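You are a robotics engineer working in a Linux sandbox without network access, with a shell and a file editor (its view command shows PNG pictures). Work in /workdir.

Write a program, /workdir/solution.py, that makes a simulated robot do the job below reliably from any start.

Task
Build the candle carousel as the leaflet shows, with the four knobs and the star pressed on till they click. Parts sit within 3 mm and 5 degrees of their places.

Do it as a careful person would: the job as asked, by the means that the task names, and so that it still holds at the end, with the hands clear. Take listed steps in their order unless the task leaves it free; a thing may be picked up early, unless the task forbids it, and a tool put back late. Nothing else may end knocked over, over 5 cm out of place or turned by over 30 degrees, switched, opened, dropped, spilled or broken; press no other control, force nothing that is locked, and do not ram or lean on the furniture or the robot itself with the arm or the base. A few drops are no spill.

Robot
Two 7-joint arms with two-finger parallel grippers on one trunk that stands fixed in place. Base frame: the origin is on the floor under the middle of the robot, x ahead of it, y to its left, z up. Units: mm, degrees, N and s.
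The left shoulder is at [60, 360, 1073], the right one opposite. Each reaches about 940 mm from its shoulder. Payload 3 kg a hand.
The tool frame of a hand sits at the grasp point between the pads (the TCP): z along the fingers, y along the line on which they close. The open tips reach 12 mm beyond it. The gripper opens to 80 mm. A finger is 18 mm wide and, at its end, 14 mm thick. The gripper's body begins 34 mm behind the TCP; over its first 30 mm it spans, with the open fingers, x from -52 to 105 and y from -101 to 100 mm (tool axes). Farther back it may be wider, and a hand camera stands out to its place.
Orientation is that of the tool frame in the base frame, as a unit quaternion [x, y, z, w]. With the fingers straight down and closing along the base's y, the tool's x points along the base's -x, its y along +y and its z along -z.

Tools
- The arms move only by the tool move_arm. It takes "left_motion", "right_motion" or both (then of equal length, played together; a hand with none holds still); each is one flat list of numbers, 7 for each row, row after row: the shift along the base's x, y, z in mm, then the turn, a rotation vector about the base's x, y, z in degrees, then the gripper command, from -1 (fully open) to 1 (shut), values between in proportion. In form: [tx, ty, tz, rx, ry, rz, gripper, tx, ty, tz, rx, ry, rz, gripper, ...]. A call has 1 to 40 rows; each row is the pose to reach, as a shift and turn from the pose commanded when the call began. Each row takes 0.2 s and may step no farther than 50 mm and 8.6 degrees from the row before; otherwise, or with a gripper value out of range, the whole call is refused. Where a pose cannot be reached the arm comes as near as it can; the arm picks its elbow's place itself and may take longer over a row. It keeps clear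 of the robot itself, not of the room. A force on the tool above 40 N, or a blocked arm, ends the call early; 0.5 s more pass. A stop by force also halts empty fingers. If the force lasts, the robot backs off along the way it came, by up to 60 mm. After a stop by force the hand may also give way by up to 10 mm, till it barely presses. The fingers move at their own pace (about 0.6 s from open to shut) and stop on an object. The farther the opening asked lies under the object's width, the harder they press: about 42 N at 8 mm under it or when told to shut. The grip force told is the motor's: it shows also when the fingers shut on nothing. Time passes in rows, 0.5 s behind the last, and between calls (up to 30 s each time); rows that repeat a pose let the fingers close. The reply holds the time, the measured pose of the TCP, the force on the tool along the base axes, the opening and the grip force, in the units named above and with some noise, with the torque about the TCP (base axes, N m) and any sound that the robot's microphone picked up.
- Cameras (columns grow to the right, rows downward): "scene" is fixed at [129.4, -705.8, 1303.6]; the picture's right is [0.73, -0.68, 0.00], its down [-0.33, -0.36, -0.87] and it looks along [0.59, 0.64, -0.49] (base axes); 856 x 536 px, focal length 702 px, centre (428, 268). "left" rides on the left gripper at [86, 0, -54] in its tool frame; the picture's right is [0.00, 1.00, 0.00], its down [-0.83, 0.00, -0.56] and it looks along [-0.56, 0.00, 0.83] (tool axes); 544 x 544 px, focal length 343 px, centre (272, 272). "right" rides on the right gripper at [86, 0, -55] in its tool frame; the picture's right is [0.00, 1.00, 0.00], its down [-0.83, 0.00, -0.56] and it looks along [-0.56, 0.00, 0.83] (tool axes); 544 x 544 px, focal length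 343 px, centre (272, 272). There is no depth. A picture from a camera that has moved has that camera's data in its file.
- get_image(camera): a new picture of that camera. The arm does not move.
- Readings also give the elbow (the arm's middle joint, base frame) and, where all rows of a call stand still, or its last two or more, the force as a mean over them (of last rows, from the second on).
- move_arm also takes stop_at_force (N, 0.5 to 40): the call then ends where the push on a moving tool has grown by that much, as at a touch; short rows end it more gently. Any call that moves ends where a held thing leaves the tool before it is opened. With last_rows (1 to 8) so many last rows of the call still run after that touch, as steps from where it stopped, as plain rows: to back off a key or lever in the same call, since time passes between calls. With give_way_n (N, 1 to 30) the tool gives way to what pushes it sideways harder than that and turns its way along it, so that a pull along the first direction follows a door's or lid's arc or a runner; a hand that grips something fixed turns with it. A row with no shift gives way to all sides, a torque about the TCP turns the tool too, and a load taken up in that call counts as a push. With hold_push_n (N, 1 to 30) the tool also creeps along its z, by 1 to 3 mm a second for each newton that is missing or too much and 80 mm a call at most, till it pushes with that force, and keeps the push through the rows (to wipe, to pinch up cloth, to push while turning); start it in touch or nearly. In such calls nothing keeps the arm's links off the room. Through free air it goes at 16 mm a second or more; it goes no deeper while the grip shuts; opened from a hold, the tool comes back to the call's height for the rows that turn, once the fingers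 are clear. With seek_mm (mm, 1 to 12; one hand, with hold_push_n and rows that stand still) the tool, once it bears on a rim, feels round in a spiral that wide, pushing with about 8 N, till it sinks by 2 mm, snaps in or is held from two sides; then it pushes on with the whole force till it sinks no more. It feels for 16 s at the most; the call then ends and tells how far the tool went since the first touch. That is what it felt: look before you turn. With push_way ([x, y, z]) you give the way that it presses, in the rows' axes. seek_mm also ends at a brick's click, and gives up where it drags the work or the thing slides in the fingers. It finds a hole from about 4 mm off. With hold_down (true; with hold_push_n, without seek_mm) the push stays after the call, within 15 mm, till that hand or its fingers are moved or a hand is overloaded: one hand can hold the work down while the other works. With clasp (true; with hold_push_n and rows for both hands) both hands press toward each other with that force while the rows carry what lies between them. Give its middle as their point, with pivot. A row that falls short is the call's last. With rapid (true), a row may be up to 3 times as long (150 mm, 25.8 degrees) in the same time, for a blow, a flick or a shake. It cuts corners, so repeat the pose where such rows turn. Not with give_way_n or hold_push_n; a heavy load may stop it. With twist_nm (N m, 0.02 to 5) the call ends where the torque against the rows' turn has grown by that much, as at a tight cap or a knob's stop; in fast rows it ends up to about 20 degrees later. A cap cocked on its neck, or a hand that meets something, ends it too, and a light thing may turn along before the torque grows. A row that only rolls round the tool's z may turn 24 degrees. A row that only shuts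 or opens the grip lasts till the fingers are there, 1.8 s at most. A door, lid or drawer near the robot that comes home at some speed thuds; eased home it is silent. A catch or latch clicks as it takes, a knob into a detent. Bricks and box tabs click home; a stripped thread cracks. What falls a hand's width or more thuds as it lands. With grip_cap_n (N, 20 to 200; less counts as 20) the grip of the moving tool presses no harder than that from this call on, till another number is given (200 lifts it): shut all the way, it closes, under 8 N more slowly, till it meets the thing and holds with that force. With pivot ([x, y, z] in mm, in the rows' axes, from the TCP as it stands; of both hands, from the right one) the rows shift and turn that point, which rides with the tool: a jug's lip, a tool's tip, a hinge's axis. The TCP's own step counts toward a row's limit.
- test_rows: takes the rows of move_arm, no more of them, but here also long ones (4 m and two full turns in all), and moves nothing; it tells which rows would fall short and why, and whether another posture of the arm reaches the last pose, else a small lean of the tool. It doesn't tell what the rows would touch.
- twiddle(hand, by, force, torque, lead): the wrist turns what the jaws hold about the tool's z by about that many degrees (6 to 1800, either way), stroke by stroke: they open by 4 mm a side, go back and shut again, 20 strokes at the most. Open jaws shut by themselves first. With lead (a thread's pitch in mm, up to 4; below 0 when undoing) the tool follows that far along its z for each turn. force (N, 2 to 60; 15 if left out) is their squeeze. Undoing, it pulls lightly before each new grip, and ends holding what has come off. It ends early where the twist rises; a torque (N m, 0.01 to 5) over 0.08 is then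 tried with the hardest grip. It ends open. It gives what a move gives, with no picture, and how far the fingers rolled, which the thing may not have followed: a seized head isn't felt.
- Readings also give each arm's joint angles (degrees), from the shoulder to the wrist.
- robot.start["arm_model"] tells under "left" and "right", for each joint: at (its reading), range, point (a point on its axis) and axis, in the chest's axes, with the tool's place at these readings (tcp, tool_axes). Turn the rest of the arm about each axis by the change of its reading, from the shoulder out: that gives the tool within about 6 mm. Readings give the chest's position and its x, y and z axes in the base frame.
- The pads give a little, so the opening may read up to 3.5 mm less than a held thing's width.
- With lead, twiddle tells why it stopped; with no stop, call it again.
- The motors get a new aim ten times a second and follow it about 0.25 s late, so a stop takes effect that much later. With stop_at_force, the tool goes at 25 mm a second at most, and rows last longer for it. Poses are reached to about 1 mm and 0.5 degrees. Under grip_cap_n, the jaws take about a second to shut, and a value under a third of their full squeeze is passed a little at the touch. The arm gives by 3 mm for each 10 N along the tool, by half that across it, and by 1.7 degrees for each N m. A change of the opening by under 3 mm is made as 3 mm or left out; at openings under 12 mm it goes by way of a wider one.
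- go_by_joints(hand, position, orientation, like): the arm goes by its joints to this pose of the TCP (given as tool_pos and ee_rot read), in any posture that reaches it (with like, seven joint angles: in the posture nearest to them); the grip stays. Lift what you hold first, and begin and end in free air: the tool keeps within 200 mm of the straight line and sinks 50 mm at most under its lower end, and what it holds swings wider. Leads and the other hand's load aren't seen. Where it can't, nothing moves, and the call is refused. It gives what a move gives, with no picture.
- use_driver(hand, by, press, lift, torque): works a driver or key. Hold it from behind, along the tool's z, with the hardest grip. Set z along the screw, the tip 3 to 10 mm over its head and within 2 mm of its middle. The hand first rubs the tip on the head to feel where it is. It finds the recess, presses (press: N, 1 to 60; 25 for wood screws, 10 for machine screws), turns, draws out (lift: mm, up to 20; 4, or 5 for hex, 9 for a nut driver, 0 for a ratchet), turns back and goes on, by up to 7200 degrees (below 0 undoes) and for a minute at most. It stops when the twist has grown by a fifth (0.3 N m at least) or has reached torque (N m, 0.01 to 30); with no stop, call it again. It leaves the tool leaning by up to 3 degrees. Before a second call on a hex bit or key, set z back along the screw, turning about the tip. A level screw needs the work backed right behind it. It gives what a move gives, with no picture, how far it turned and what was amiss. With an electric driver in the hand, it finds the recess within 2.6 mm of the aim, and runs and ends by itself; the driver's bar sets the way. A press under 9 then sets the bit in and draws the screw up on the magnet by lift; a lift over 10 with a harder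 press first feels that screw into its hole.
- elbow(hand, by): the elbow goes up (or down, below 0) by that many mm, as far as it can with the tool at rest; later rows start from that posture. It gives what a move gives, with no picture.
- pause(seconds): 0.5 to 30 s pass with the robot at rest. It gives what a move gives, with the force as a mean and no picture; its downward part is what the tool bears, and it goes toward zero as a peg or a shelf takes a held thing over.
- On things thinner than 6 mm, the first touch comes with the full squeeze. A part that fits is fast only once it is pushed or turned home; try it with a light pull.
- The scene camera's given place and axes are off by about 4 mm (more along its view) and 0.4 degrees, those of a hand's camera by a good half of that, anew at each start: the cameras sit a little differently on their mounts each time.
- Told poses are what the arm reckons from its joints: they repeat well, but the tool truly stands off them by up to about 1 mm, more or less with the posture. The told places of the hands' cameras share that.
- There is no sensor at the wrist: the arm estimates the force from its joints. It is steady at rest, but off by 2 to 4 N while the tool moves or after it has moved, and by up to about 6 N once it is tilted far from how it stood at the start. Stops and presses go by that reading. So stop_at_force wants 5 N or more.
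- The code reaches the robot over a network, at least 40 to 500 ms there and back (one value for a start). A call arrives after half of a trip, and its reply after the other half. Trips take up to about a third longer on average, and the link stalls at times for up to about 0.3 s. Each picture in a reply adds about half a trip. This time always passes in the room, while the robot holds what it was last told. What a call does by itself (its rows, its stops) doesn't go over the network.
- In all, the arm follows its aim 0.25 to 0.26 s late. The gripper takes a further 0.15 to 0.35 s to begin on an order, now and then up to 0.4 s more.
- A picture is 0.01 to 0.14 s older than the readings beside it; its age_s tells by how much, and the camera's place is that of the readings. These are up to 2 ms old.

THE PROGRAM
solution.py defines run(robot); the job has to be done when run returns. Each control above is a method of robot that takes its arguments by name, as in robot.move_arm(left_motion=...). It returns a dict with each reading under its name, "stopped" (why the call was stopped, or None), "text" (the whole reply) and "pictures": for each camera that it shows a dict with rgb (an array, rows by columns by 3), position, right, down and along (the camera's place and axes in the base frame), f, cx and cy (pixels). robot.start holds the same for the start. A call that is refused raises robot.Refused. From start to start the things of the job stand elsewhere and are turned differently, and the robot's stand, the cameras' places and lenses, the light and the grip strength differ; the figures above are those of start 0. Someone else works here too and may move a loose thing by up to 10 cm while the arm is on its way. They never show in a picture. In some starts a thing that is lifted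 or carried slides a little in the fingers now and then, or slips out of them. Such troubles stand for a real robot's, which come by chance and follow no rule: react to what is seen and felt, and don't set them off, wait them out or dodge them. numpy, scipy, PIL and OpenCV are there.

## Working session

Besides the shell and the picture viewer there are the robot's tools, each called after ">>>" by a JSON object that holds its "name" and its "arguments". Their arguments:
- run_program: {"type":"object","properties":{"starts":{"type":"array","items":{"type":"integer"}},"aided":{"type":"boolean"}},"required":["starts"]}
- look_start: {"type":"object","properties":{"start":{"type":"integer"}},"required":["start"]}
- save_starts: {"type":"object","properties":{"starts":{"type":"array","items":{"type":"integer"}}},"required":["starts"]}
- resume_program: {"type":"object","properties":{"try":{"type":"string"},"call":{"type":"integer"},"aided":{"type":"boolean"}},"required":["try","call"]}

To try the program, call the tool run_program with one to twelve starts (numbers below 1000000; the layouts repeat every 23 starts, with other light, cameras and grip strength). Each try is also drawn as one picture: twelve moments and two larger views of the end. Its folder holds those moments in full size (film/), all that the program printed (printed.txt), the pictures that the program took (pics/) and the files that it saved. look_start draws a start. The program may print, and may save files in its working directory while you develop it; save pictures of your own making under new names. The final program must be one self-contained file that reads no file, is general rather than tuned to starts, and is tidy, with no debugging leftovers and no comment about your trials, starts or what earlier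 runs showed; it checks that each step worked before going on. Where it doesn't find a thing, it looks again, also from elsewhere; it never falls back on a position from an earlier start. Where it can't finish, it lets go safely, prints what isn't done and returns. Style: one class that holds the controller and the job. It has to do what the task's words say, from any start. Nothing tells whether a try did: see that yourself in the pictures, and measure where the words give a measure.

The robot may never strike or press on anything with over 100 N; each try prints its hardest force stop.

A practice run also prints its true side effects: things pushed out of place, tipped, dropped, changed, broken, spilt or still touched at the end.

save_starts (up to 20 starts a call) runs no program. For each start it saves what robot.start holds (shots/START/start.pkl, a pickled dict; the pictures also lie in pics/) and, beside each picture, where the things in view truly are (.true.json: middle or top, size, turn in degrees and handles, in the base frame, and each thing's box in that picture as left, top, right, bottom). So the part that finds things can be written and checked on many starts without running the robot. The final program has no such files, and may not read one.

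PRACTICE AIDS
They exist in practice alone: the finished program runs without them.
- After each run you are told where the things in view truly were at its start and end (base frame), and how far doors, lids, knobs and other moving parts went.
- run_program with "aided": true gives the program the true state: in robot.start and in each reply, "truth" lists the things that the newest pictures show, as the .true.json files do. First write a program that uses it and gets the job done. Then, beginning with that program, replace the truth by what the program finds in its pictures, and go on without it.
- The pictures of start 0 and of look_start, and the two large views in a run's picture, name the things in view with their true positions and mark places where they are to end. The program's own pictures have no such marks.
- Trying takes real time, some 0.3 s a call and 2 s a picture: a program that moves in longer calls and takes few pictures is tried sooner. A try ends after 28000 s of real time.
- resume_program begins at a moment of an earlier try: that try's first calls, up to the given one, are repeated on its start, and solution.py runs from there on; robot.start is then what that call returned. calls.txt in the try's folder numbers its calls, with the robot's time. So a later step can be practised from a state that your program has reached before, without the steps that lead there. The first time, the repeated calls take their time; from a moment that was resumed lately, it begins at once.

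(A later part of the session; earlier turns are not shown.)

>>> {"name": "run_program", "arguments": {"starts": [0], "aided": true}}

```text
start 0: the program ran to its end; ended at 46 s after 29 calls; force stops 0; side effects: none; picture: runs/003_start0/film.png
truly, at the start (base frame, mm): carousel base middle [785.0, -40.0, 758.0], turned -90.0 degrees; steel spindle middle [875.0, 135.0, 833.0], turned -90.0 degrees; white turntable middle [641.0, 376.0, 762.0], turned 41.0 degrees; fir tree middle [657.0, 263.0, 775.0], turned -5.0 degrees; fir tree middle [690.0, 153.0, 775.0], turned -177.0 degrees; fir tree middle [821.0, 91.0, 767.0], turned 12.0 degrees; turned pillar middle [892.0, -193.0, 814.0], turned -90.0 degrees; turned pillar middle [892.0, -248.0, 814.0], turned -90.0 degrees; turned pillar middle [832.0, -194.0, 814.0], turned -90.0 degrees; turned pillar middle [832.0, -249.0, 814.0], turned -90.0 degrees; red cross brace middle [866.0, -381.0, 764.0], turned 2.0 degrees; little red candle middle [737.0, -204.0, 778.0], turned -90.0 degrees; little red candle middle [737.0, -270.0, 778.0], turned -90.0 degrees; little red candle middle [738.0, -336.0, 778.0], turned -90.0 degrees; little red candle middle [738.0, -402.0, 778.0], turned -90.0 degrees; fan wheel middle [878.0, 310.0, 759.0], turned -127.0 degrees
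truly, at the end (base frame, mm): carousel base middle [785.0, -40.0, 758.0], turned -90.0 degrees; steel spindle middle [875.0, 135.0, 833.0], turned -90.0 degrees; white turntable middle [641.0, 376.0, 762.0], turned 41.0 degrees; fir tree middle [657.0, 263.0, 775.0], turned -5.0 degrees; fir tree middle [690.0, 153.0, 775.0], turned -177.0 degrees; fir tree middle [821.0, 91.0, 767.0], turned 12.0 degrees; turned pillar middle [892.0, -193.0, 814.0], turned -90.0 degrees; turned pillar middle [892.0, -248.0, 814.0], turned -90.0 degrees; turned pillar middle [832.0, -194.0, 814.0], turned -90.0 degrees; turned pillar middle [832.0, -249.0, 814.0], turned -90.0 degrees; red cross brace middle [866.0, -381.0, 764.0], turned 2.0 degrees; little red candle middle [737.0, -204.0, 778.0], turned -90.0 degrees; little red candle middle [737.0, -270.0, 778.0], turned -90.0 degrees; little red candle middle [738.0, -336.0, 778.0], turned -90.0 degrees; little red candle middle [738.0, -402.0, 778.0], turned -90.0 degrees; fan wheel middle [878.0, 310.0, 759.0], turned -127.0 degrees

fan taken ['stopped', 'text', 'taken', 'truth', 'pictures']
time_s: 44.1
left_tool_pos: [799.6, 299.5, 950.9]
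left_ee_rot: [-0.001, 1.0, 0.0, 0.001]
left_force: [-0.4, -0.2, 1.8]
left_ft_torque: [-0.06, 0.03, -0.01]
left_grip_width: 80.0
left_finger_force: 0.0
left_joint angles: [5.7, 42.1, -1.4, 74.1, 1.0, 63.9, 4.3]
left_elbow: [331.9, 335.1, 1252.0]
right_tool_pos: [601.2, -300.1, 999.2]
right_ee_rot: [-0.001, 1.0, 0.001, 0.002]
right_force: [-0.1, -0.4, -1.2]
right_ft_torque: [0.08, -0.02, -0.1]
right_grip_width: 80.0
right_finger_force: 0.0
right_joint angles: [3.1, 4.2, 3.3, 124.6, -0.3, 51.0, 6.4]
right_elbow: [164.9, -349.8, 1381.9]
left joints allow a turn about the tool's z of: [230.0, -130.0]
chest position: [-0.2, -0.1, 1073.0]
chest axes: [[1.0, 0.0001, 0.0001], [-0.0001, 1.0, 0.0], [-0.0001, 0.0, 1.0]]
['stopped', 'text', 'time_s', 'left_tool_pos', 'left_ee_rot', 'left_force', 'left_ft_torque', 'left_grip_width', 'left_finger_force', 'left_joint angles', 'left_elbow', 'right_tool_pos', 'right_ee_rot', 'right_force', 'right_ft_torque', 'right_grip_width', 'right_finger_force', 'right_joint angles', 'right_elbow', "left joints allow a turn about the tool's z of", 'chest position', 'chest axes', 'truth', 'pictures'] []
time_s: 45.9
left_tool_pos: [800.4, 134.9, 949.1]
left_ee_rot: [-0.001, 1.0, 0.002, 0.0]
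left_force: [-0.6, -0.8, 1.9]
left_ft_torque: [0.03, -0.16, 0.03]
left_grip_width: 80.0
left_finger_force: 0.1
left_joint angles: [16.7, 50.8, 0.4, 59.0, -0.5, 70.3, 17.3]
left_elbow: [344.0, 274.0, 1209.0]
right_tool_pos: [601.2, -300.2, 999.3]
right_ee_rot: [-0.001, 1.0, 0.0, 0.002]
right_force: [0.2, -0.2, -2.1]
right_ft_torque: [0.08, -0.02, -0.07]
right_grip_width: 80.0
right_finger_force: 0.1
right_joint angles: [3.0, 4.1, 3.3, 124.7, -0.3, 51.0, 6.4]
right_elbow: [164.9, -349.8, 1381.9]
left joints allow a turn about the tool's z of: [240.0, -110.0]
chest position: [-0.1, 0.0, 1073.0]
chest axes: [[1.0, 0.0, 0.0001], [0.0, 1.0, -0.0001], [-0.0001, 0.0001, 1.0]]
['stopped', 'text', 'time_s', 'left_tool_pos', 'left_ee_rot', 'left_force', 'left_ft_torque', 'left_grip_width', 'left_finger_force', 'left_joint angles', 'left_elbow', 'right_tool_pos', 'right_ee_rot', 'right_force', 'right_ft_torque', 'right_grip_width', 'right_finger_force', 'right_joint angles', 'right_elbow', "left joints allow a turn about the tool's z of", 'chest position', 'chest axes', 'truth', 'pictures'] []
spin taken ['stopped', 'text', 'taken', 'truth', 'pictures']
```

```bash
cd /workdir; ls -R runs | head -80; cat runs/003_start0/calls.txt | head -8; python3 -c "
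import pickle
d=pickle.load(open('runs/003_start0/knobs.pkl','rb'))
print(d['truth'] if isinstance(d['truth'],str) else [ (t['name'],t['centre'],t['size']) for t in d['truth']])
print({k:v for k,v in d['pictures']['right'].items() if k!='rgb'})
"; grep -E "right_tool_pos|left_tool_pos" runs/003_start0/printed.txt | paste - - | head -30
```

```text
runs:
003_start0

runs/003_start0:
a.pkl
base1.pkl
base2.pkl
brace.pkl
calls.txt
fan.pkl
film
film.png
knobs.pkl
pics
pillars.pkl
printed.txt
solution.py
spin.pkl
star.pkl
turn.pkl

runs/003_start0/film:
00_0s.png
01_7s.png
02_7s.png
03_14s.png
04_20s.png
05_26s.png
06_26s.png
07_32s.png
08_39s.png
09_44s.png
10_44s.png
11_46s.png

runs/003_start0/pics:
000_left.json
000_left.png
000_right.json
000_right.png
000_scene.json
000_scene.png
003_right.json
003_right.png
006_right.json
006_right.png
008_right.json
008_right.png
013_right.json
013_right.png
018_right.json
018_right.png
022_right.json
022_right.png
026_left.json
026_left.png
028_left.json
028_left.png
032_left.json
032_left.png
036_left.json
036_left.png
1 2.0 s move_arm
2 4.5 s move_arm
3 4.7 s get_image
4 6.9 s move_arm
5 7.2 s get_image
6 9.0 s move_arm
7 9.4 s get_image
8 11.4 s move_arm
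[('carousel base', [785.0, -40.0, 758.0], [202.0, 202.0, 36.0]), ('steel spindle', [875.0, 135.0, 833.0], [22.0, 22.0, 166.0]), ('white turntable', [641.0, 376.0, 762.0], [96.0, 96.0, 26.0]), ('fir tree', [657.0, 263.0, 775.0], [25.0, 25.0, 54.0]), ('fir tree', [690.0, 153.0, 775.0], [25.0, 25.0, 54.0]), ('fir tree', [821.0, 91.0, 767.0], [25.0, 25.0, 54.0]), ('turned pillar', [892.0, -193.0, 814.0], [18.0, 18.0, 128.0]), ('turned pillar', [892.0, -248.0, 814.0], [18.0, 18.0, 128.0]), ('turned pillar', [832.0, -194.0, 814.0], [18.0, 18.0, 128.0]), ('turned pillar', [832.0, -249.0, 814.0], [18.0, 18.0, 128.0]), ('red cross brace', [866.0, -381.0, 764.0], [164.0, 164.0, 16.0]), ('little red candle', [737.0, -204.0, 778.0], [14.0, 14.0, 60.0]), ('little red candle', [737.0, -270.0, 778.0], [14.0, 14.0, 60.0]), ('little red candle', [738.0, -336.0, 778.0], [14.0, 14.0, 60.0]), ('little red candle', [738.0, -402.0, 778.0], [14.0, 14.0, 60.0]), ('fan wheel', [878.0, 310.0, 759.0], [166.0, 165.0, 22.0])]
{'position': array([ 516.4, -468.9,  844.2]), 'right': array([0.0057, 1.    , 0.0022]), 'down': array([ 0.8312, -0.006 ,  0.5559]), 'along': array([ 0.5559, -0.0014, -0.8313]), 'f': 343.1, 'cx': 272.0, 'cy': 272.0, 'age_s': 0.016}
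left_tool_pos: [599.7, 298.9, 1000.9]	right_tool_pos: [502.3, -204.2, 1079.7]
['stopped', 'text', 'time_s', 'left_tool_pos', 'left_ee_rot', 'left_force', 'left_ft_torque', 'left_grip_width', 'left_finger_force', 'left_joint angles', 'left_elbow', 'right_tool_pos', 'right_ee_rot', 'right_force', 'right_ft_torque', 'right_grip_width', 'right_finger_force', 'right_joint angles', 'right_elbow', "left joints allow a turn about the tool's z of", 'chest position', 'chest axes', 'truth', 'pictures'] []	left_tool_pos: [599.4, 298.9, 1000.9]
right_tool_pos: [784.7, -250.7, 1000.2]	['stopped', 'text', 'time_s', 'left_tool_pos', 'left_ee_rot', 'left_force', 'left_ft_torque', 'left_grip_width', 'left_finger_force', 'left_joint angles', 'left_elbow', 'right_tool_pos', 'right_ee_rot', 'right_force', 'right_ft_torque', 'right_grip_width', 'right_finger_force', 'right_joint angles', 'right_elbow', "right joints allow a turn about the tool's z of", 'chest position', 'chest axes', 'truth', 'pictures'] []
left_tool_pos: [599.5, 298.9, 1000.9]	right_tool_pos: [770.1, -39.0, 931.0]
['stopped', 'text', 'time_s', 'left_tool_pos', 'left_ee_rot', 'left_force', 'left_ft_torque', 'left_grip_width', 'left_finger_force', 'left_joint angles', 'left_elbow', 'right_tool_pos', 'right_ee_rot', 'right_force', 'right_ft_torque', 'right_grip_width', 'right_finger_force', 'right_joint angles', 'right_elbow', "right joints allow a turn about the tool's z of", 'chest position', 'chest axes', 'truth', 'pictures'] []	left_tool_pos: [599.5, 299.2, 1000.7]
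right_tool_pos: [784.6, -40.3, 829.1]	['stopped', 'text', 'time_s', 'left_tool_pos', 'left_ee_rot', 'left_force', 'left_ft_torque', 'left_grip_width', 'left_finger_force', 'left_joint angles', 'left_elbow', 'right_tool_pos', 'right_ee_rot', 'right_force', 'right_ft_torque', 'right_grip_width', 'right_finger_force', 'right_joint angles', 'right_elbow', "right joints allow a turn about the tool's z of", 'chest position', 'chest axes', 'truth', 'pictures'] []
left_tool_pos: [599.8, 299.1, 1000.6]	right_tool_pos: [786.0, -40.1, 999.3]
['stopped', 'text', 'time_s', 'left_tool_pos', 'left_ee_rot', 'left_force', 'left_ft_torque', 'left_grip_width', 'left_finger_force', 'left_joint angles', 'left_elbow', 'right_tool_pos', 'right_ee_rot', 'right_force', 'right_ft_torque', 'right_grip_width', 'right_finger_force', 'right_joint angles', 'right_elbow', "right joints allow a turn about the tool's z of", 'chest position', 'chest axes', 'truth', 'pictures'] []	left_tool_pos: [599.4, 298.9, 1000.6]
right_tool_pos: [854.0, -342.5, 1000.5]	['stopped', 'text', 'time_s', 'left_tool_pos', 'left_ee_rot', 'left_force', 'left_ft_torque', 'left_grip_width', 'left_finger_force', 'left_joint angles', 'left_elbow', 'right_tool_pos', 'right_ee_rot', 'right_force', 'right_ft_torque', 'right_grip_width', 'right_finger_force', 'right_joint angles', 'right_elbow', 'right hand out of reach, approached as far as the arm can', "right joints allow a turn about the tool's z of", 'chest position', 'chest axes', 'truth', 'pictures'] []
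left_tool_pos: [599.4, 298.8, 1000.7]	right_tool_pos: [864.7, -379.9, 829.2]
['stopped', 'text', 'time_s', 'left_tool_pos', 'left_ee_rot', 'left_force', 'left_ft_torque', 'left_grip_width', 'left_finger_force', 'left_joint angles', 'left_elbow', 'right_tool_pos', 'right_ee_rot', 'right_force', 'right_ft_torque', 'right_grip_width', 'right_finger_force', 'right_joint angles', 'right_elbow', "right joints allow a turn about the tool's z of", 'chest position', 'chest axes', 'truth', 'pictures'] []	left_tool_pos: [599.4, 298.7, 1000.5]
right_tool_pos: [864.9, -380.0, 900.4]	['stopped', 'text', 'time_s', 'left_tool_pos', 'left_ee_rot', 'left_force', 'left_ft_torque', 'left_grip_width', 'left_finger_force', 'left_joint angles', 'left_elbow', 'right_tool_pos', 'right_ee_rot', 'right_force', 'right_ft_torque', 'right_grip_width', 'right_finger_force', 'right_joint angles', 'right_elbow', "right joints allow a turn about the tool's z of", 'chest position', 'chest axes', 'truth', 'pictures'] []
left_tool_pos: [599.4, 299.1, 1000.5]	right_tool_pos: [619.8, -479.8, 900.5]
['stopped', 'text', 'time_s', 'left_tool_pos', 'left_ee_rot', 'left_force', 'left_ft_torque', 'left_grip_width', 'left_finger_force', 'left_joint angles', 'left_elbow', 'right_tool_pos', 'right_ee_rot', 'right_force', 'right_ft_torque', 'right_grip_width', 'right_finger_force', 'right_joint angles', 'right_elbow', "right joints allow a turn about the tool's z of", 'chest position', 'chest axes', 'truth', 'pictures'] []	left_tool_pos: [599.3, 299.4, 1000.7]
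right_tool_pos: [600.8, -470.3, 789.8]	['stopped', 'text', 'time_s', 'left_tool_pos', 'left_ee_rot', 'left_force', 'left_ft_torque', 'left_grip_width', 'left_finger_force', 'left_joint angles', 'left_elbow', 'right_tool_pos', 'right_ee_rot', 'right_force', 'right_ft_torque', 'right_grip_width', 'right_finger_force', 'right_joint angles', 'right_elbow', "right joints allow a turn about the tool's z of", 'chest position', 'chest axes', 'truth', 'pictures'] []
left_tool_pos: [599.7, 299.0, 1000.5]	right_tool_pos: [600.0, -399.6, 949.3]
['stopped', 'text', 'time_s', 'left_tool_pos', 'left_ee_rot', 'left_force', 'left_ft_torque', 'left_grip_width', 'left_finger_force', 'left_joint angles', 'left_elbow', 'right_tool_pos', 'right_ee_rot', 'right_force', 'right_ft_torque', 'right_grip_width', 'right_finger_force', 'right_joint angles', 'right_elbow', "right joints allow a turn about the tool's z of", 'chest position', 'chest axes', 'truth', 'pictures'] []	left_tool_pos: [599.2, 299.1, 1000.8]
right_tool_pos: [789.5, -224.4, 931.3]	['stopped', 'text', 'time_s', 'left_tool_pos', 'left_ee_rot', 'left_force', 'left_ft_torque', 'left_grip_width', 'left_finger_force', 'left_joint angles', 'left_elbow', 'right_tool_pos', 'right_ee_rot', 'right_force', 'right_ft_torque', 'right_grip_width', 'right_finger_force', 'right_joint angles', 'right_elbow', "right joints allow a turn about the tool's z of", 'chest position', 'chest axes', 'truth', 'pictures'] []
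left_tool_pos: [599.3, 299.0, 1000.6]	right_tool_pos: [600.8, -299.8, 999.1]
['stopped', 'text', 'time_s', 'left_tool_pos', 'left_ee_rot', 'left_force', 'left_ft_torque', 'left_grip_width', 'left_finger_force', 'left_joint angles', 'left_elbow', 'right_tool_pos', 'right_ee_rot', 'right_force', 'right_ft_torque', 'right_grip_width', 'right_finger_force', 'right_joint angles', 'right_elbow', "right joints allow a turn about the tool's z of", 'chest position', 'chest axes', 'truth', 'pictures'] []	left_tool_pos: [640.6, 376.6, 819.6]
right_tool_pos: [600.7, -299.9, 999.0]	['stopped', 'text', 'time_s', 'left_tool_pos', 'left_ee_rot', 'left_force', 'left_ft_torque', 'left_grip_width', 'left_finger_force', 'left_joint angles', 'left_elbow', 'right_tool_pos', 'right_ee_rot', 'right_force', 'right_ft_torque', 'right_grip_width', 'right_finger_force', 'right_joint angles', 'right_elbow', "left joints allow a turn about the tool's z of", 'chest position', 'chest axes', 'truth', 'pictures'] []
left_tool_pos: [700.6, 101.3, 830.3]	right_tool_pos: [601.4, -300.1, 999.2]
['stopped', 'text', 'time_s', 'left_tool_pos', 'left_ee_rot', 'left_force', 'left_ft_torque', 'left_grip_width', 'left_finger_force', 'left_joint angles', 'left_elbow', 'right_tool_pos', 'right_ee_rot', 'right_force', 'right_ft_torque', 'right_grip_width', 'right_finger_force', 'right_joint angles', 'right_elbow', "left joints allow a turn about the tool's z of", 'chest position', 'chest axes', 'truth', 'pictures'] []	left_tool_pos: [699.5, 298.8, 899.3]
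right_tool_pos: [601.3, -300.2, 999.2]	['stopped', 'text', 'time_s', 'left_tool_pos', 'left_ee_rot', 'left_force', 'left_ft_torque', 'left_grip_width', 'left_finger_force', 'left_joint angles', 'left_elbow', 'right_tool_pos', 'right_ee_rot', 'right_force', 'right_ft_torque', 'right_grip_width', 'right_finger_force', 'right_joint angles', 'right_elbow', "left joints allow a turn about the tool's z of", 'chest position', 'chest axes', 'truth', 'pictures'] []
left_tool_pos: [865.1, 310.4, 834.9]	right_tool_pos: [601.4, -300.2, 999.1]
['stopped', 'text', 'time_s', 'left_tool_pos', 'left_ee_rot', 'left_force', 'left_ft_torque', 'left_grip_width', 'left_finger_force', 'left_joint angles', 'left_elbow', 'left hand out of reach, approached as far as the arm can', 'right_tool_pos', 'right_ee_rot', 'right_force', 'right_ft_torque', 'right_grip_width', 'right_finger_force', 'right_joint angles', 'right_elbow', "left joints allow a turn about the tool's z of", 'chest position', 'chest axes', 'truth', 'pictures'] []	left_tool_pos: [799.6, 299.5, 950.9]
right_tool_pos: [601.2, -300.1, 999.2]	['stopped', 'text', 'time_s', 'left_tool_pos', 'left_ee_rot', 'left_force', 'left_ft_torque', 'left_grip_width', 'left_finger_force', 'left_joint angles', 'left_elbow', 'right_tool_pos', 'right_ee_rot', 'right_force', 'right_ft_torque', 'right_grip_width', 'right_finger_force', 'right_joint angles', 'right_elbow', "left joints allow a turn about the tool's z of", 'chest position', 'chest axes', 'truth', 'pictures'] []
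left_tool_pos: [800.4, 134.9, 949.1]	right_tool_pos: [601.2, -300.2, 999.3]
['stopped', 'text', 'time_s', 'left_tool_pos', 'left_ee_rot', 'left_force', 'left_ft_torque', 'left_grip_width', 'left_finger_force', 'left_joint angles', 'left_elbow', 'right_tool_pos', 'right_ee_rot', 'right_force', 'right_ft_torque', 'right_grip_width', 'right_finger_force', 'right_joint angles', 'right_elbow', "left joints allow a turn about the tool's z of", 'chest position', 'chest axes', 'truth', 'pictures'] []	
```

```bash
cd /workdir; cat > mont.py <<'E'
import sys
from PIL import Image, ImageDraw
def mont(files,out,cols=3,crop=None,scale=1,labels=True):
    ims=[]
    for f in files:
        im=Image.open(f).convert('RGB') if isinstance(f,str) else Image.fromarray(f)
        if crop: im=im.crop(crop)
        if scale!=1: im=im.resize((int(im.width*scale),int(im.height*scale)),Image.LANCZOS)
        if labels and isinstance(f,str): ImageDraw.Draw(im).text((3,3),'/'.join(f.split('/')[-3:]),fill=(255,255,0))
        ims.append(im)
    w=max(i.width for i in ims);h=max(i.height for i in ims)
    rows=(len(ims)+cols-1)//cols
    W=Image.new('RGB',(w*min(cols,len(ims)),h*rows))
    for j,i in enumerate(ims): W.paste(i,((j%cols)*w,(j//cols)*h))
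    W.save(out)
if __name__=='__main__':
    import argparse
    a=argparse.ArgumentParser();a.add_argument('f',nargs='+');a.add_argument('-o',default='v/m.png');a.add_argument('-c',type=int,default=3);a.add_argument('-s',type=float,default=1);a.add_argument('-x')
    a=a.parse_args()
    mont(a.f,a.o,a.c,tuple(map(int,a.x.split(','))) if a.x else None,a.s)
E
P=runs/003_start0/pics; python3 mont.py $P/006_right.png $P/008_right.png $P/013_right.png $P/018_right.png $P/022_right.png $P/026_left.png $P/028_left.png $P/032_left.png $P/036_left.png
```

```text
(no output)
```

View /workdir/v/m.png

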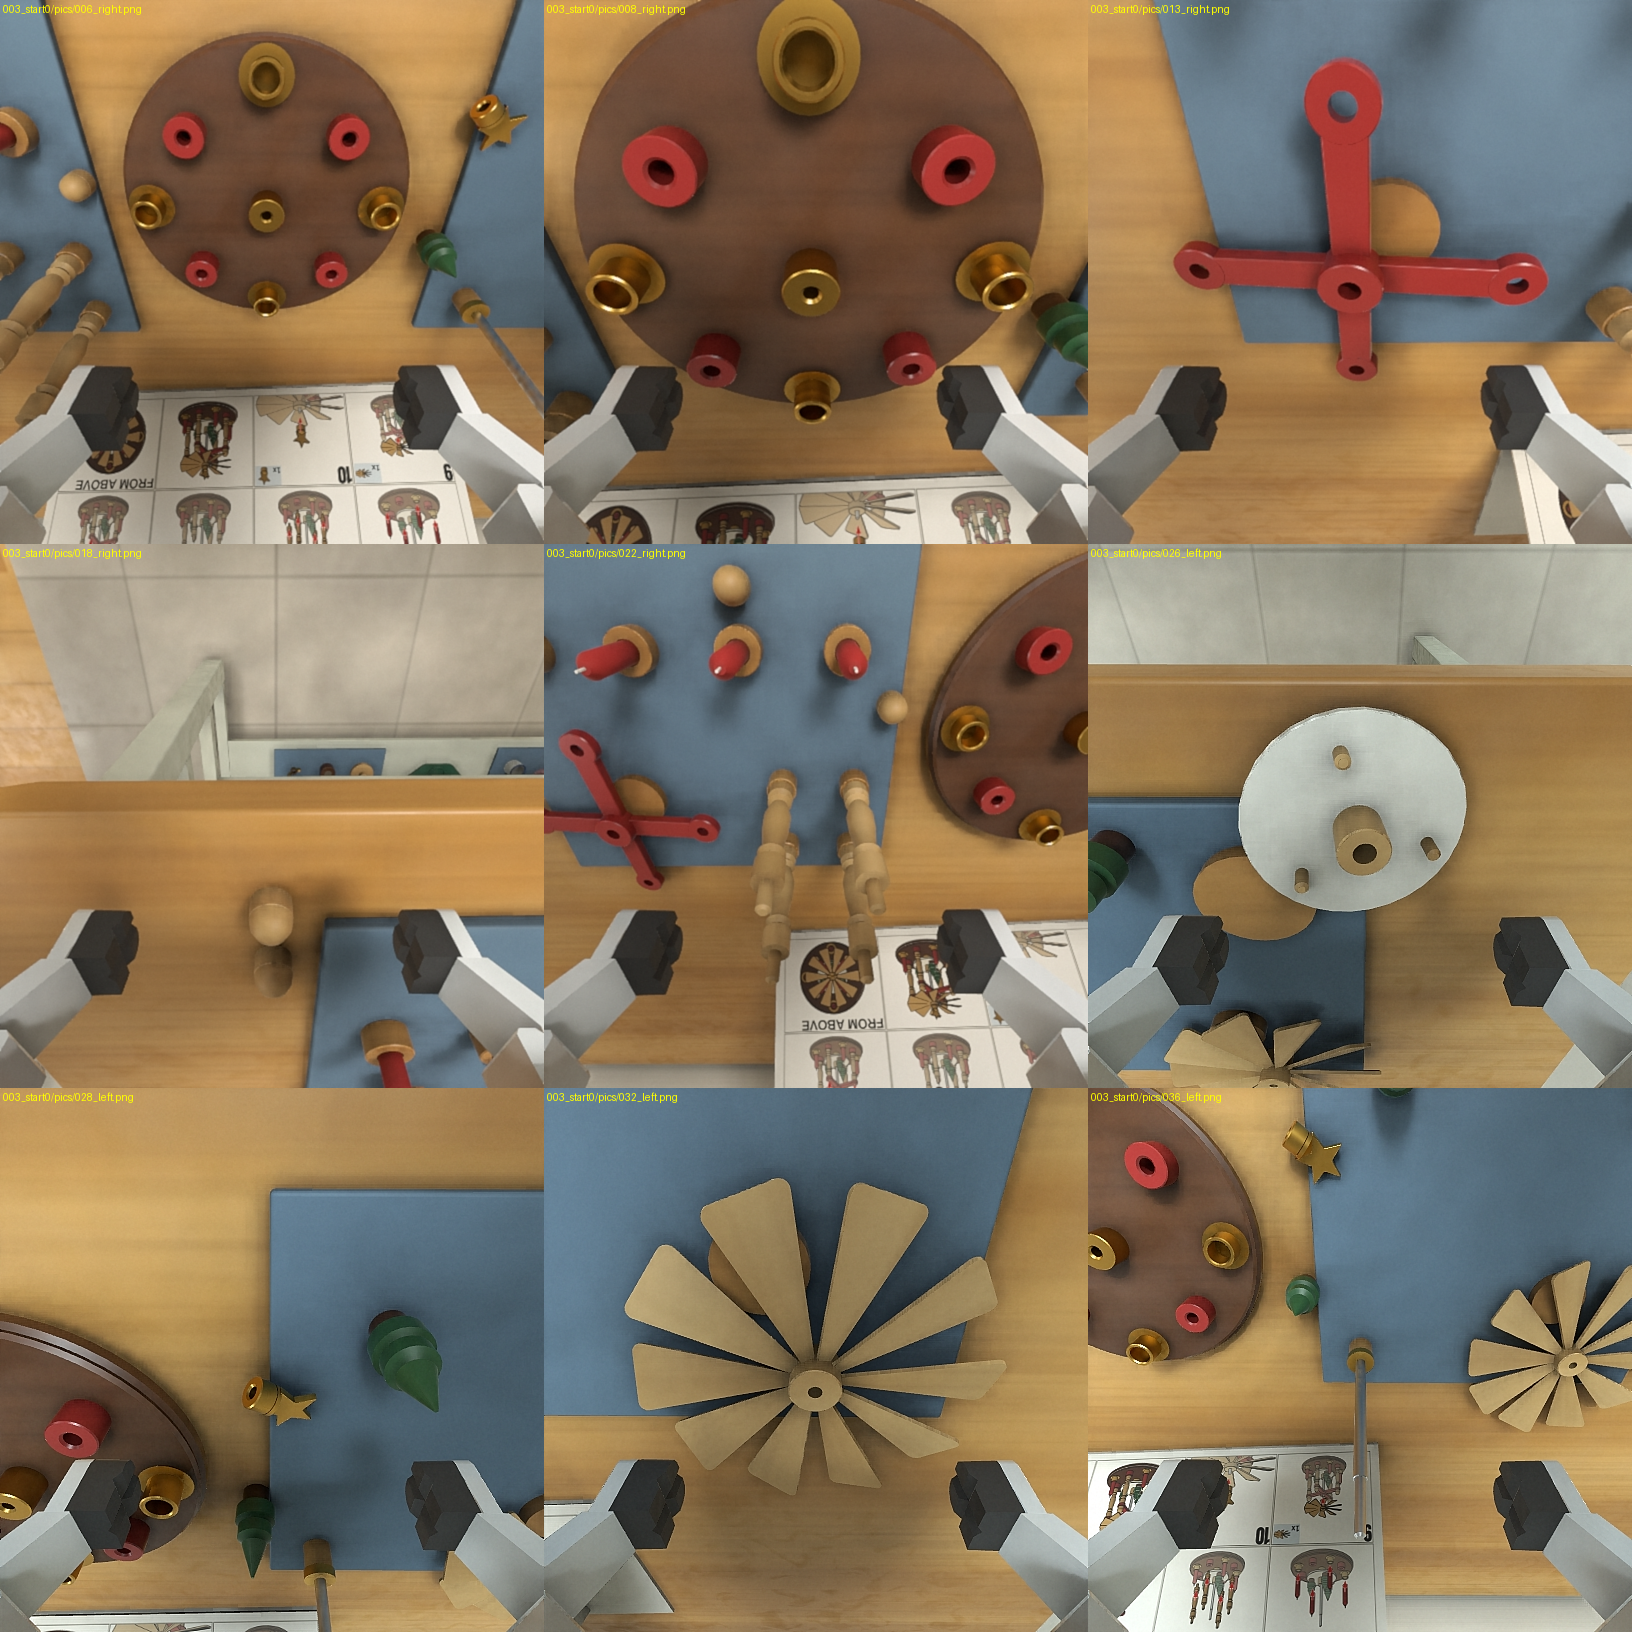

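```bash
cd /workdir; cat > dev.py <<'E'
import numpy as np, pickle
from scipy.spatial.transform import Rotation as Rot
D=Rot.from_quat([0,1,0,0])
def ori(az,tilt,up=False):
    """fingers point along azimuth az (deg) leaning tilt from straight down; up: camera on the far/upper side"""
    R=Rot.from_euler('z',az,degrees=True)*Rot.from_euler('y',-tilt,degrees=True)*D
    return R*Rot.from_euler('z',180,degrees=True) if up else R
class Dev:
    def __init__(s,robot):
        s.r=robot; s.last=dict(robot.start); s.g={'left':-1,'right':-1}
        s.cmd={h:s.pose(h) for h in s.g}
    def pose(s,h): return np.array(s.last[h+'_tool_pos']), Rot.from_quat(s.last[h+'_ee_rot'])
    def brief(s,h,tag=''):
        r=s.last
        ex=[k for k in r if not any(k.endswith(e) for e in('tool_pos','ee_rot','_force','torque','width','angles','elbow',"z of",'position','axes')) and k not in('stopped','text','time_s','truth','pictures')]
        print(tag,h,'t',r['time_s'],r[h+'_tool_pos'],'F',r[h+'_force'],'w',r[h+'_grip_width'],r[h+'_finger_force'],'stop',r['stopped'],{k:r[k] for k in ex})
    def goto(s,h,p=None,R=None,g=None,step=40,hold=0,rv=None,**kw):
        p0,R0=s.cmd[h]
        if p is None:p=p0
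        if R is None:R=R0
        if g is not None:s.g[h]=g
        d=np.array(p,float)-p0
        if rv is None: rv=np.degrees((R*R0.inv()).as_rotvec())
        n=int(max(np.ceil(np.linalg.norm(d)/step),np.ceil(np.linalg.norm(rv)/8),1))
        rows=[]
        for i in range(1,n+1+hold): k=min(i/n,1); rows+=list(d*k)+list(np.array(rv)*k)+[s.g[h]]
        r=s.r.move_arm(**{h+'_motion':[float(x) for x in rows]},**kw)
        s.last=r
        s.cmd[h]=(np.array(p,float),R)
        if r['stopped'] or kw or np.linalg.norm(s.pose(h)[0]-p)>3: s.cmd[h]=s.pose(h)
        return r
    def roll(s,h,deg):
        p0,R0=s.cmd[h]; z=R0.apply([0,0,1])
        s.goto(h,R=R0*Rot.from_euler('z',deg,degrees=True),rv=z*deg)
    def snap(s,h,name=None):
        r=s.r.get_image(camera=h)
        if name: pickle.dump((r,{k:v for k,v in s.last.items() if k!='pictures'}),open(name+'.pkl','wb'))
        return r
E
cat > solution.py <<'E'
import sys; sys.path.insert(0,'/workdir')
from dev import *
def run(robot):
    d=Dev(robot); h='right'
    P=np.array([720,-620,900.])
    d.goto(h,P,ori(-20,0),g=0.5)
    def probe(t,up):
        d.goto(h,[P[0],P[1],850],ori(-20,t,up))
        d.goto(h,[P[0],P[1],735],step=5,stop_at_force=6)
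        d.brief(h,f'tilt {t} up {up}'); print(d.last['right_joint angles'])
        if t in(55,75): d.snap('scene')
        d.goto(h,[P[0],P[1],850])
    for t in (0,15,25,30,35,45,55): probe(t,False)
    d.goto(h,P,ori(-20,0)); d.roll(h,180); print(d.last['right_joint angles'])
    for t in (20,35,45,55,65,75,85): probe(t,True)
    print(d.last['text'])
E
```

```text
(no output)
```

>>> {"name": "run_program", "arguments": {"starts": [0]}}

```text
start 0: the program ran to its end; ended at 102 s after 48 calls; force stops 1, the hardest at 40 N; side effects: none; picture: runs/004_start0/film.png
truly, at the start (base frame, mm): carousel base middle [785.0, -40.0, 758.0], turned -90.0 degrees; steel spindle middle [875.0, 135.0, 833.0], turned -90.0 degrees; white turntable middle [641.0, 376.0, 762.0], turned 41.0 degrees; fir tree middle [657.0, 263.0, 775.0], turned -5.0 degrees; fir tree middle [690.0, 153.0, 775.0], turned -177.0 degrees; fir tree middle [821.0, 91.0, 767.0], turned 12.0 degrees; turned pillar middle [892.0, -193.0, 814.0], turned -90.0 degrees; turned pillar middle [892.0, -248.0, 814.0], turned -90.0 degrees; turned pillar middle [832.0, -194.0, 814.0], turned -90.0 degrees; turned pillar middle [832.0, -249.0, 814.0], turned -90.0 degrees; red cross brace middle [866.0, -381.0, 764.0], turned 2.0 degrees; little red candle middle [737.0, -204.0, 778.0], turned -90.0 degrees; little red candle middle [737.0, -270.0, 778.0], turned -90.0 degrees; little red candle middle [738.0, -336.0, 778.0], turned -90.0 degrees; little red candle middle [738.0, -402.0, 778.0], turned -90.0 degrees; fan wheel middle [878.0, 310.0, 759.0], turned -127.0 degrees
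truly, at the end (base frame, mm): carousel base middle [785.0, -40.0, 758.0], turned -90.0 degrees; steel spindle middle [875.0, 135.0, 833.0], turned -90.0 degrees; white turntable middle [641.0, 376.0, 762.0], turned 41.0 degrees; fir tree middle [657.0, 263.0, 775.0], turned -5.0 degrees; fir tree middle [690.0, 153.0, 775.0], turned -177.0 degrees; fir tree middle [821.0, 91.0, 767.0], turned 12.0 degrees; turned pillar middle [892.0, -193.0, 814.0], turned -90.0 degrees; turned pillar middle [892.0, -248.0, 814.0], turned -90.0 degrees; turned pillar middle [832.0, -194.0, 814.0], turned -90.0 degrees; turned pillar middle [832.0, -249.0, 814.0], turned -90.0 degrees; little red candle middle [737.0, -204.0, 778.0], turned -90.0 degrees; little red candle middle [737.0, -270.0, 778.0], turned -90.0 degrees; fan wheel middle [878.0, 310.0, 759.0], turned -127.0 degrees; pillar knob middle [772.0, -172.0, 758.0], turned 45.0 degrees; pillar knob middle [704.0, -270.0, 758.0], turned 29.0 degrees; pillar knob middle [674.0, -468.0, 750.0], turned 78.0 degrees
ight hand)': 'the force on the tool passed its limit at 40 N (the readings are from after the stop); the commanded pose is now the measured one'}
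[31.5, 76.7, -55.7, 97.1, 137.4, 30.2, 96.2]
tilt 55 up True right t 90.2 [720.6, -619.9, 755.6] F [-0.9, -2.8, 0.8] w 20.2 0.0 stop stopped in row 21 (right hand): the force on the tool changed by as much as was asked; the commanded pose now lies on the row's line, as far along as the tool got {'stops so far': '1, the hardest at 40 N', 'stopped in row 21 (right hand)': "the force on the tool changed by as much as was asked; the commanded pose now lies on the row's line, as far along as the tool got"}
[34.1, 80.0, -58.0, 98.8, 157.9, 32.8, 82.7]
tilt 65 up True right t 94.5 [720.4, -620.1, 845.9] F [-0.3, -2.2, 0.4] w 20.2 0.1 stop None {'right hand out of reach, approached as far as the arm can': 'row 2 (row 2: joint 5 at its end (1 is at the shoulder); short by 5.0 mm and 0.0 degrees)', 'stops so far': '1, the hardest at 40 N'}
[41.2, 76.4, -66.0, 107.8, 164.1, 37.6, 80.2]
tilt 75 up True right t 97.7 [720.1, -620.4, 845.5] F [0.6, -2.7, -1.0] w 20.2 0.1 stop None {'right hand out of reach, approached as far as the arm can': 'row 2 (row 2: joint 5 at its end (1 is at the shoulder); short by 6.0 mm and 0.0 degrees)', 'stops so far': '1, the hardest at 40 N'}
[41.1, 76.2, -65.9, 107.8, 164.1, 37.6, 80.0]
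tilt 85 up True right t 101.4 [720.2, -620.5, 845.9] F [-0.4, -1.9, 0.1] w 20.2 0.0 stop None {'right hand out of reach, approached as far as the arm can': 'row 2 (row 2: joint 5 at its end (1 is at the shoulder); short by 6.0 mm and 0.0 degrees)', 'stops so far': '1, the hardest at 40 N'}
[41.1, 76.0, -65.9, 107.8, 164.1, 37.5, 79.8]
time_s: 102.3
left_tool_pos: [554.1, 197.1, 990.6]
left_ee_rot: [0.001, 1.0, 0.0, 0.0]
left_force: [-0.7, -0.1, 1.6]
left_ft_torque: [-0.05, -0.11, 0.0]
left_grip_width: 80.0
left_finger_force: 0.2
left_joint angles: [12.7, 1.0, 5.6, 130.0, -0.2, 49.0, 18.3]
left_elbow: [144.1, 333.1, 1387.1]
right_tool_pos: [720.9, -619.7, 849.9]
right_ee_rot: [0.836, -0.15, 0.52, 0.09]
right_force: [-0.4, -2.5, -0.1]
right_ft_torque: [0.26, 0.08, 0.18]
right_grip_width: 20.2
right_finger_force: 0.1
right_joint angles: [41.2, 75.5, -66.0, 107.9, 163.5, 37.3, 79.9]
right_elbow: [346.1, -210.1, 1119.0]
right joints allow a turn about the tool's z of: [50.0, -310.0]
chest position: [0.1, -0.1, 1073.0]
chest axes: [[1.0, 0.0, 0.0], [0.0, 1.0, 0.0], [0.0, 0.0, 1.0]]
stops so far: 1, the hardest at 40 N
```

```bash
cd /workdir; grep -A1 "^tilt" runs/004_start0/printed.txt | cut -c1-150 | head -24; ls runs/004_start0/pics | grep png; python3 mont.py runs/004_start0/film/0[4-9]* -c 3 -s 0.7
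```

```text
tilt 0 up False right t 9.7 [719.9, -619.7, 751.8] F [0.0, -0.5, 1.2] w 20.2 0.0 stop stopped in row 22 (right hand): the force on the tool changed by
[-15.4, 54.5, -7.4, 84.2, 9.0, 41.8, -6.5]
tilt 15 up False right t 17.6 [719.8, -620.4, 753.3] F [-1.0, -1.1, -1.1] w 20.2 0.5 stop stopped in row 21 (right hand): the force on the tool change
[-16.4, 50.5, -4.9, 97.0, 11.4, 18.1, -9.5]
tilt 25 up False right t 25.3 [720.3, -619.5, 754.5] F [-1.6, -1.3, 1.2] w 20.2 0.0 stop stopped in row 21 (right hand): the force on the tool changed
[-19.2, 50.5, -0.8, 102.7, 12.9, 1.6, -12.0]
tilt 30 up False right t 32.9 [720.4, -620.5, 754.6] F [-0.7, -0.5, -0.9] w 20.2 0.0 stop stopped in row 21 (right hand): the force on the tool change
[-21.4, 51.2, 1.8, 104.3, 12.3, -5.5, -13.4]
tilt 35 up False right t 40.4 [719.6, -619.4, 754.7] F [-0.6, -2.4, 0.8] w 20.2 0.0 stop stopped in row 21 (right hand): the force on the tool changed
[-24.3, 52.4, 5.1, 105.9, 11.0, -13.2, -14.1]
tilt 45 up False right t 47.5 [720.2, -620.3, 772.4] F [-7.6, -0.8, 9.1] w 20.2 0.0 stop stopped in row 18 (right hand): the force on the tool changed
[-28.2, 53.8, 9.1, 108.2, 7.4, -27.0, -13.5]
tilt 55 up False right t 51.3 [720.7, -620.5, 844.3] F [1.1, -1.4, -1.2] w 20.2 0.0 stop None {'right hand out of reach, approached as far as the arm 
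[-26.6, 46.2, 5.8, 114.2, 1.1, -33.0, -5.9]
--
tilt 20 up True right t 66.5 [719.4, -620.3, 757.5] F [-0.2, -0.8, -0.3] w 20.2 0.1 stop stopped in row 21 (right hand): the force on the tool changed
[31.5, 81.5, -65.0, 93.9, 99.0, 49.9, 105.4]
tilt 35 up True right t 74.9 [719.9, -620.5, 754.4] F [-0.3, -1.6, -0.1] w 20.2 0.1 stop stopped in row 21 (right hand): the force on the tool changed
[29.5, 74.7, -55.1, 96.4, 116.3, 32.4, 111.8]
tilt 45 up True right t 82.6 [720.5, -619.1, 754.3] F [-0.8, 0.2, 0.0] w 20.2 0.2 stop stopped in row 21 (right hand): the force on the tool passed it
[31.5, 76.7, -55.7, 97.1, 137.4, 30.2, 96.2]
tilt 55 up True right t 90.2 [720.6, -619.9, 755.6] F [-0.9, -2.8, 0.8] w 20.2 0.0 stop stopped in row 21 (right hand): the force on the tool changed 
[34.1, 80.0, -58.0, 98.8, 157.9, 32.8, 82.7]
tilt 65 up True right t 94.5 [720.4, -620.1, 845.9] F [-0.3, -2.2, 0.4] w 20.2 0.1 stop None {'right hand out of reach, approached as far as the arm c
000_left.png
000_right.png
000_scene.png
028_scene.png
048_scene.png
056_scene.png
```

View /workdir/v/m.png

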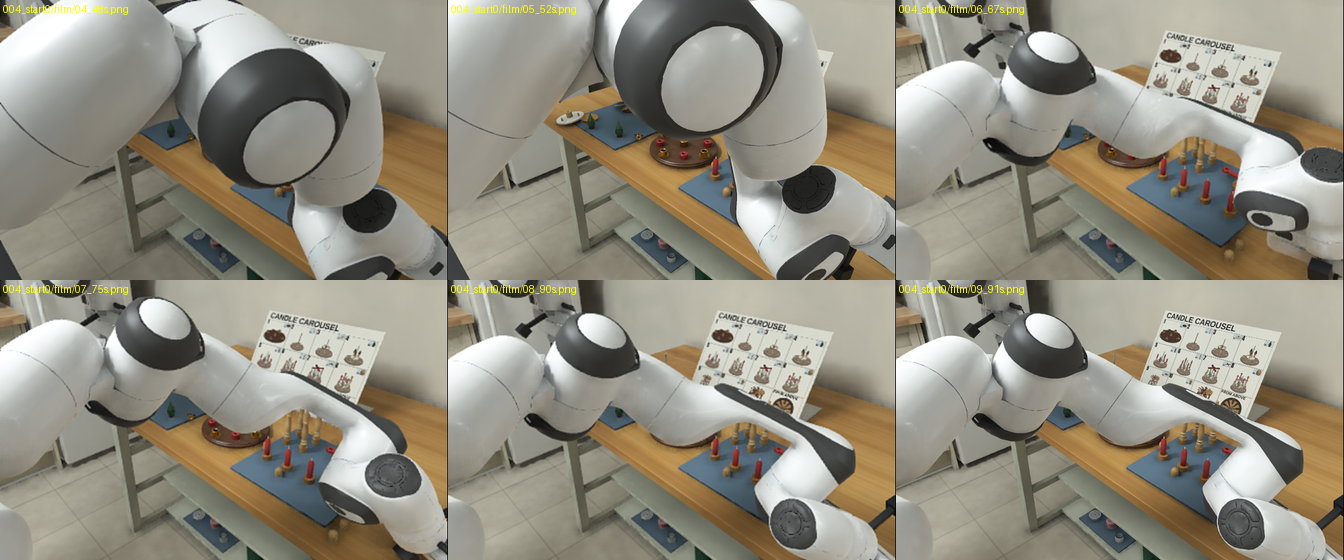

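```bash
cd /workdir; cat > cam.py <<'E'
import numpy as np, json
from PIL import Image
class Cam:
    def __init__(s,d):
        if isinstance(d,str):
            f=d; d=json.load(open(f.replace('.png','.json'))); d['rgb']=np.array(Image.open(f).convert('RGB'))
        s.rgb=d['rgb']; s.p=np.array(d['position'],float); s.R=np.array([d['right'],d['down'],d['along']],float).T
        s.f=d['f'];s.c=np.array([d['cx'],d['cy']])
    def proj(s,P):
        q=(np.asarray(P,float)-s.p)@s.R; return s.c+s.f*q[...,:2]/q[...,2:]
    def ray(s,u):
        u=(np.asarray(u,float)-s.c)/s.f; d=np.concatenate([u,np.ones(u.shape[:-1]+(1,))],-1)@s.R.T; return d
    def on(s,u,z):
        d=s.ray(u); return s.p+d*((z-s.p[2])/d[...,2:])
E
python3 -c "
from cam import *
P='runs/003_start0/pics/'
c=Cam(P+'028_left.png'); print(c.on([255,1392-1088],754),c.on([295,1408-1088],755))
c=Cam(P+'036_left.png'); print(c.on([1297-1088,1137-1088],754),c.on([1322-1088,1162-1088],755))
c=Cam(P+'026_left.png'); print(c.on([1364-1088,853-544],778))
c=Cam(P+'013_right.png'); print(c.on([1350-1088,290],772),c.on([1343-1088,103],780))
c=Cam(P+'018_right.png'); print(c.on([271,915-544],750))
"
cat > solution.py <<'E'
import sys; sys.path.insert(0,'/workdir')
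from dev import *
def run(robot):
    d=Dev(robot)
    C=np.array([560,-60,930.])
    def viewer(v,s):
        d.goto(v,[520,-s*250,1000],ori(s*90,30)); d.goto(v,[C[0],s*(-60+93),C[2]+41],ori(s*90,56)); d.brief(v,'viewer')
    def show(h,v,s,name,p,az,t,L=20,dz=25,back=True):
        p=np.array(p,float); R=ori(az,t)
        d.goto(h,[min(p[0],760),p[1],980],R,g=-0.1); d.goto(h,p+[0,0,60],R); d.goto(h,p,step=10); d.goto(h,g=1,hold=4); d.brief(h,name)
        d.snap(h,name+'_own')
        d.goto(h,p+[0,0,40],step=10); d.goto(h,[min(p[0],760),p[1],1010])
        d.goto(h,[C[0],s*220,1010],ori(-s*90,t))
        Q=np.array([C[0],s*(-60+135),C[2]+dz])
        d.goto(h,Q+[0,s*60,0]);d.goto(h,Q); d.snap(v,name+'_side')
        d.goto(h,Q+[0,s*(L+10),0]); d.goto(h,Q+[0,s*(L*.8-10),-10],ori(-s*90,min(t+55,70))); d.snap(v,name+'_under')
        d.goto(h,[C[0],s*220,1010],ori(-s*90,t))
        d.goto(h,[min(p[0],760),p[1],1010],R); d.goto(h,p+[0,0,40]); d.goto(h,p,step=10,stop_at_force=10); d.goto(h,g=-0.1,hold=3); d.goto(h,p+[0,0,60]); d.goto(h,[min(p[0],760),p[1],1000])
    viewer('right',1)
    show('left','right',1,'tree',[657,263,782],0,0)
    show('left','right',1,'star',[742,98,756],-50,0,dz=10)
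    show('left','right',1,'turn',[640,374,776],0,0,L=50,dz=10)
    show('left','right',1,'fan',[878,310,772],0,20,L=90,dz=10)
    show('left','right',1,'spindle',[875,135,850],-15,33,L=100,dz=60)
    d.goto('right',[520,-300,1000],ori(0,0))
    viewer('left',-1)
    show('right','left',-1,'knob',[674,-468,755],0,0,dz=10)
    show('right','left',-1,'candle',[738,-336,792],0,0,L=45,dz=30)
    show('right','left',-1,'pillar',[832,-249,852],0,10,L=100,dz=60)
    show('right','left',-1,'brace',[866,-381,768],45,20,L=90,dz=10)
E
```

```text
[721.4865041   94.37145781 754.        ] [730.99347831 114.25696243 755.        ]
[719.45997423  97.83646526 754.        ] [732.57770428 112.3718778  755.        ]
[635.81678578 379.48143755 778.        ]
[ 864.65590196 -382.23538477  772.        ] [ 794.77487563 -383.04491451  780.        ]
[ 628.12547804 -469.74888685  750.        ]
```

```bash
cd /workdir; sed -i "s/'star',\[742,98,756\],-50,0/'star',[723,100,761],56,0/; s/'turn',\[640,374,776\]/'turn',[638,378,779]/" solution.py
python3 - <<'E'
s=open('/workdir/solution.py').read()
s=s.replace("def run(robot):\n","def run(robot):\n    sys.stdout=open('log.txt','w',buffering=1)\n")
open('/workdir/solution.py','w').write(s)
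E
```

```text
(no output)
```

>>> {"name": "run_program", "arguments": {"starts": [0]}}

```text
start 0: the program ran to its end; ended at 361 s after 194 calls; force stops 0; side effects: none; picture: runs/005_start0/film.png
truly, at the start (base frame, mm): carousel base middle [785.0, -40.0, 758.0], turned -90.0 degrees; steel spindle middle [875.0, 135.0, 833.0], turned -90.0 degrees; white turntable middle [641.0, 376.0, 762.0], turned 41.0 degrees; fir tree middle [657.0, 263.0, 775.0], turned -5.0 degrees; fir tree middle [690.0, 153.0, 775.0], turned -177.0 degrees; fir tree middle [821.0, 91.0, 767.0], turned 12.0 degrees; turned pillar middle [892.0, -193.0, 814.0], turned -90.0 degrees; turned pillar middle [892.0, -248.0, 814.0], turned -90.0 degrees; turned pillar middle [832.0, -194.0, 814.0], turned -90.0 degrees; turned pillar middle [832.0, -249.0, 814.0], turned -90.0 degrees; red cross brace middle [866.0, -381.0, 764.0], turned 2.0 degrees; little red candle middle [737.0, -204.0, 778.0], turned -90.0 degrees; little red candle middle [737.0, -270.0, 778.0], turned -90.0 degrees; little red candle middle [738.0, -336.0, 778.0], turned -90.0 degrees; little red candle middle [738.0, -402.0, 778.0], turned -90.0 degrees; fan wheel middle [878.0, 310.0, 759.0], turned -127.0 degrees
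truly, at the end (base frame, mm): carousel base middle [709.0, -47.0, 758.0], turned -90.0 degrees; steel spindle middle [926.0, 56.0, 752.0], turned -152.0 degrees; white turntable middle [643.0, 381.0, 762.0], turned 32.0 degrees; fir tree middle [656.0, 264.0, 775.0], turned -6.0 degrees; fir tree middle [688.0, 154.0, 775.0], turned -177.0 degrees; fir tree middle [821.0, 91.0, 767.0], turned 12.0 degrees; turned pillar middle [892.0, -194.0, 814.0], turned -86.0 degrees; turned pillar middle [892.0, -249.0, 814.0], turned -89.0 degrees; turned pillar middle [832.0, -195.0, 814.0], turned -88.0 degrees; turned pillar middle [832.0, -250.0, 814.0], turned -95.0 degrees; red cross brace middle [870.0, -382.0, 763.0], turned -5.0 degrees; little red candle middle [736.0, -206.0, 778.0], turned -88.0 degrees; little red candle middle [737.0, -272.0, 778.0], turned -95.0 degrees; little red candle middle [738.0, -337.0, 778.0], turned -91.0 degrees; little red candle middle [739.0, -404.0, 778.0], turned -90.0 degrees; fan wheel middle [876.0, 310.0, 759.0], turned -118.0 degrees
```

```bash
cd /workdir; cut -c1-200 runs/005_start0/log.txt; cat > pk.py <<'E'
import pickle,sys,numpy as np
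from cam import Cam
def load(f):
    r,last=pickle.load(open(f,'rb')); return Cam(list(r['pictures'].values())[0]),last
E
python3 -c "
from pk import *; from mont import mont
N='tree star turn fan spindle knob candle pillar brace'.split()
mont([load(f'runs/005_start0/{n}_side.pkl')[0].rgb[::-1,::-1].copy() for n in N],'v/m.png',3)
mont([load(f'runs/005_start0/{n}_under.pkl')[0].rgb[::-1,::-1].copy() for n in N],'v/m2.png',3)
"
```

```text
viewer right t 5.5 [560.3, 33.3, 971.1] F [-2.2, 2.8, -1.3] w 80.0 0.0 stop None {}
tree left t 13.4 [657.2, 263.1, 782.3] F [0.5, 1.3, 0.8] w 19.5 42.3 stop None {'left_mean force': [0.43, 1.37, 0.72], 'right_mean force': [0.06, 2.59, -1.75]}
star left t 50.8 [722.8, 100.3, 760.6] F [1.2, -0.3, 1.3] w 23.4 41.6 stop None {'left_mean force': [1.38, -0.34, 1.28], 'right_mean force': [-1.88, 3.51, -2.02]}
turn left t 91.7 [637.8, 377.7, 779.4] F [0.8, -0.5, 4.0] w 19.8 41.6 stop None {'left_mean force': [0.95, -0.78, 3.24], 'right_mean force': [0.13, 1.79, -2.55]}
fan left t 129.9 [879.3, 310.1, 776.0] F [3.5, -0.7, 8.8] w 22.7 42.3 stop None {'left_mean force': [2.92, -0.76, 8.97], 'right_mean force': [-0.07, 3.37, -1.12]}
spindle left t 172.4 [876.5, 134.5, 861.7] F [-2.2, -0.7, 18.8] w 7.4 41.7 stop None {'left_mean force': [-2.04, -0.64, 18.63], 'right_mean force': [0.2, 3.57, -1.03]}
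viewer left t 210.1 [559.6, -34.1, 971.5] F [0.8, 0.0, 2.0] w 43.8 0.0 stop None {}
knob right t 218.3 [675.6, -467.1, 759.6] F [-1.9, 1.8, 9.4] w 17.6 42.2 stop None {'left_mean force': [0.69, -2.43, 2.35], 'right_mean force': [-1.54, 1.37, 9.15]}
candle right t 255.1 [737.8, -336.1, 791.6] F [0.4, -1.1, -1.1] w 14.1 41.5 stop None {'left_mean force': [2.63, -2.82, 1.09], 'right_mean force': [0.53, -0.71, -0.91]}
pillar right t 292.6 [831.7, -249.1, 852.2] F [0.0, -1.2, -0.9] w 17.6 41.8 stop None {'left_mean force': [1.42, -2.22, 2.97], 'right_mean force': [-0.01, -1.18, -0.88]}
brace right t 330.9 [867.2, -381.4, 771.8] F [-0.2, 0.5, 5.0] w 34.6 41.1 stop None {'left_mean force': [1.99, -1.66, 1.84], 'right_mean force': [-0.82, 0.24, 4.8]}
```

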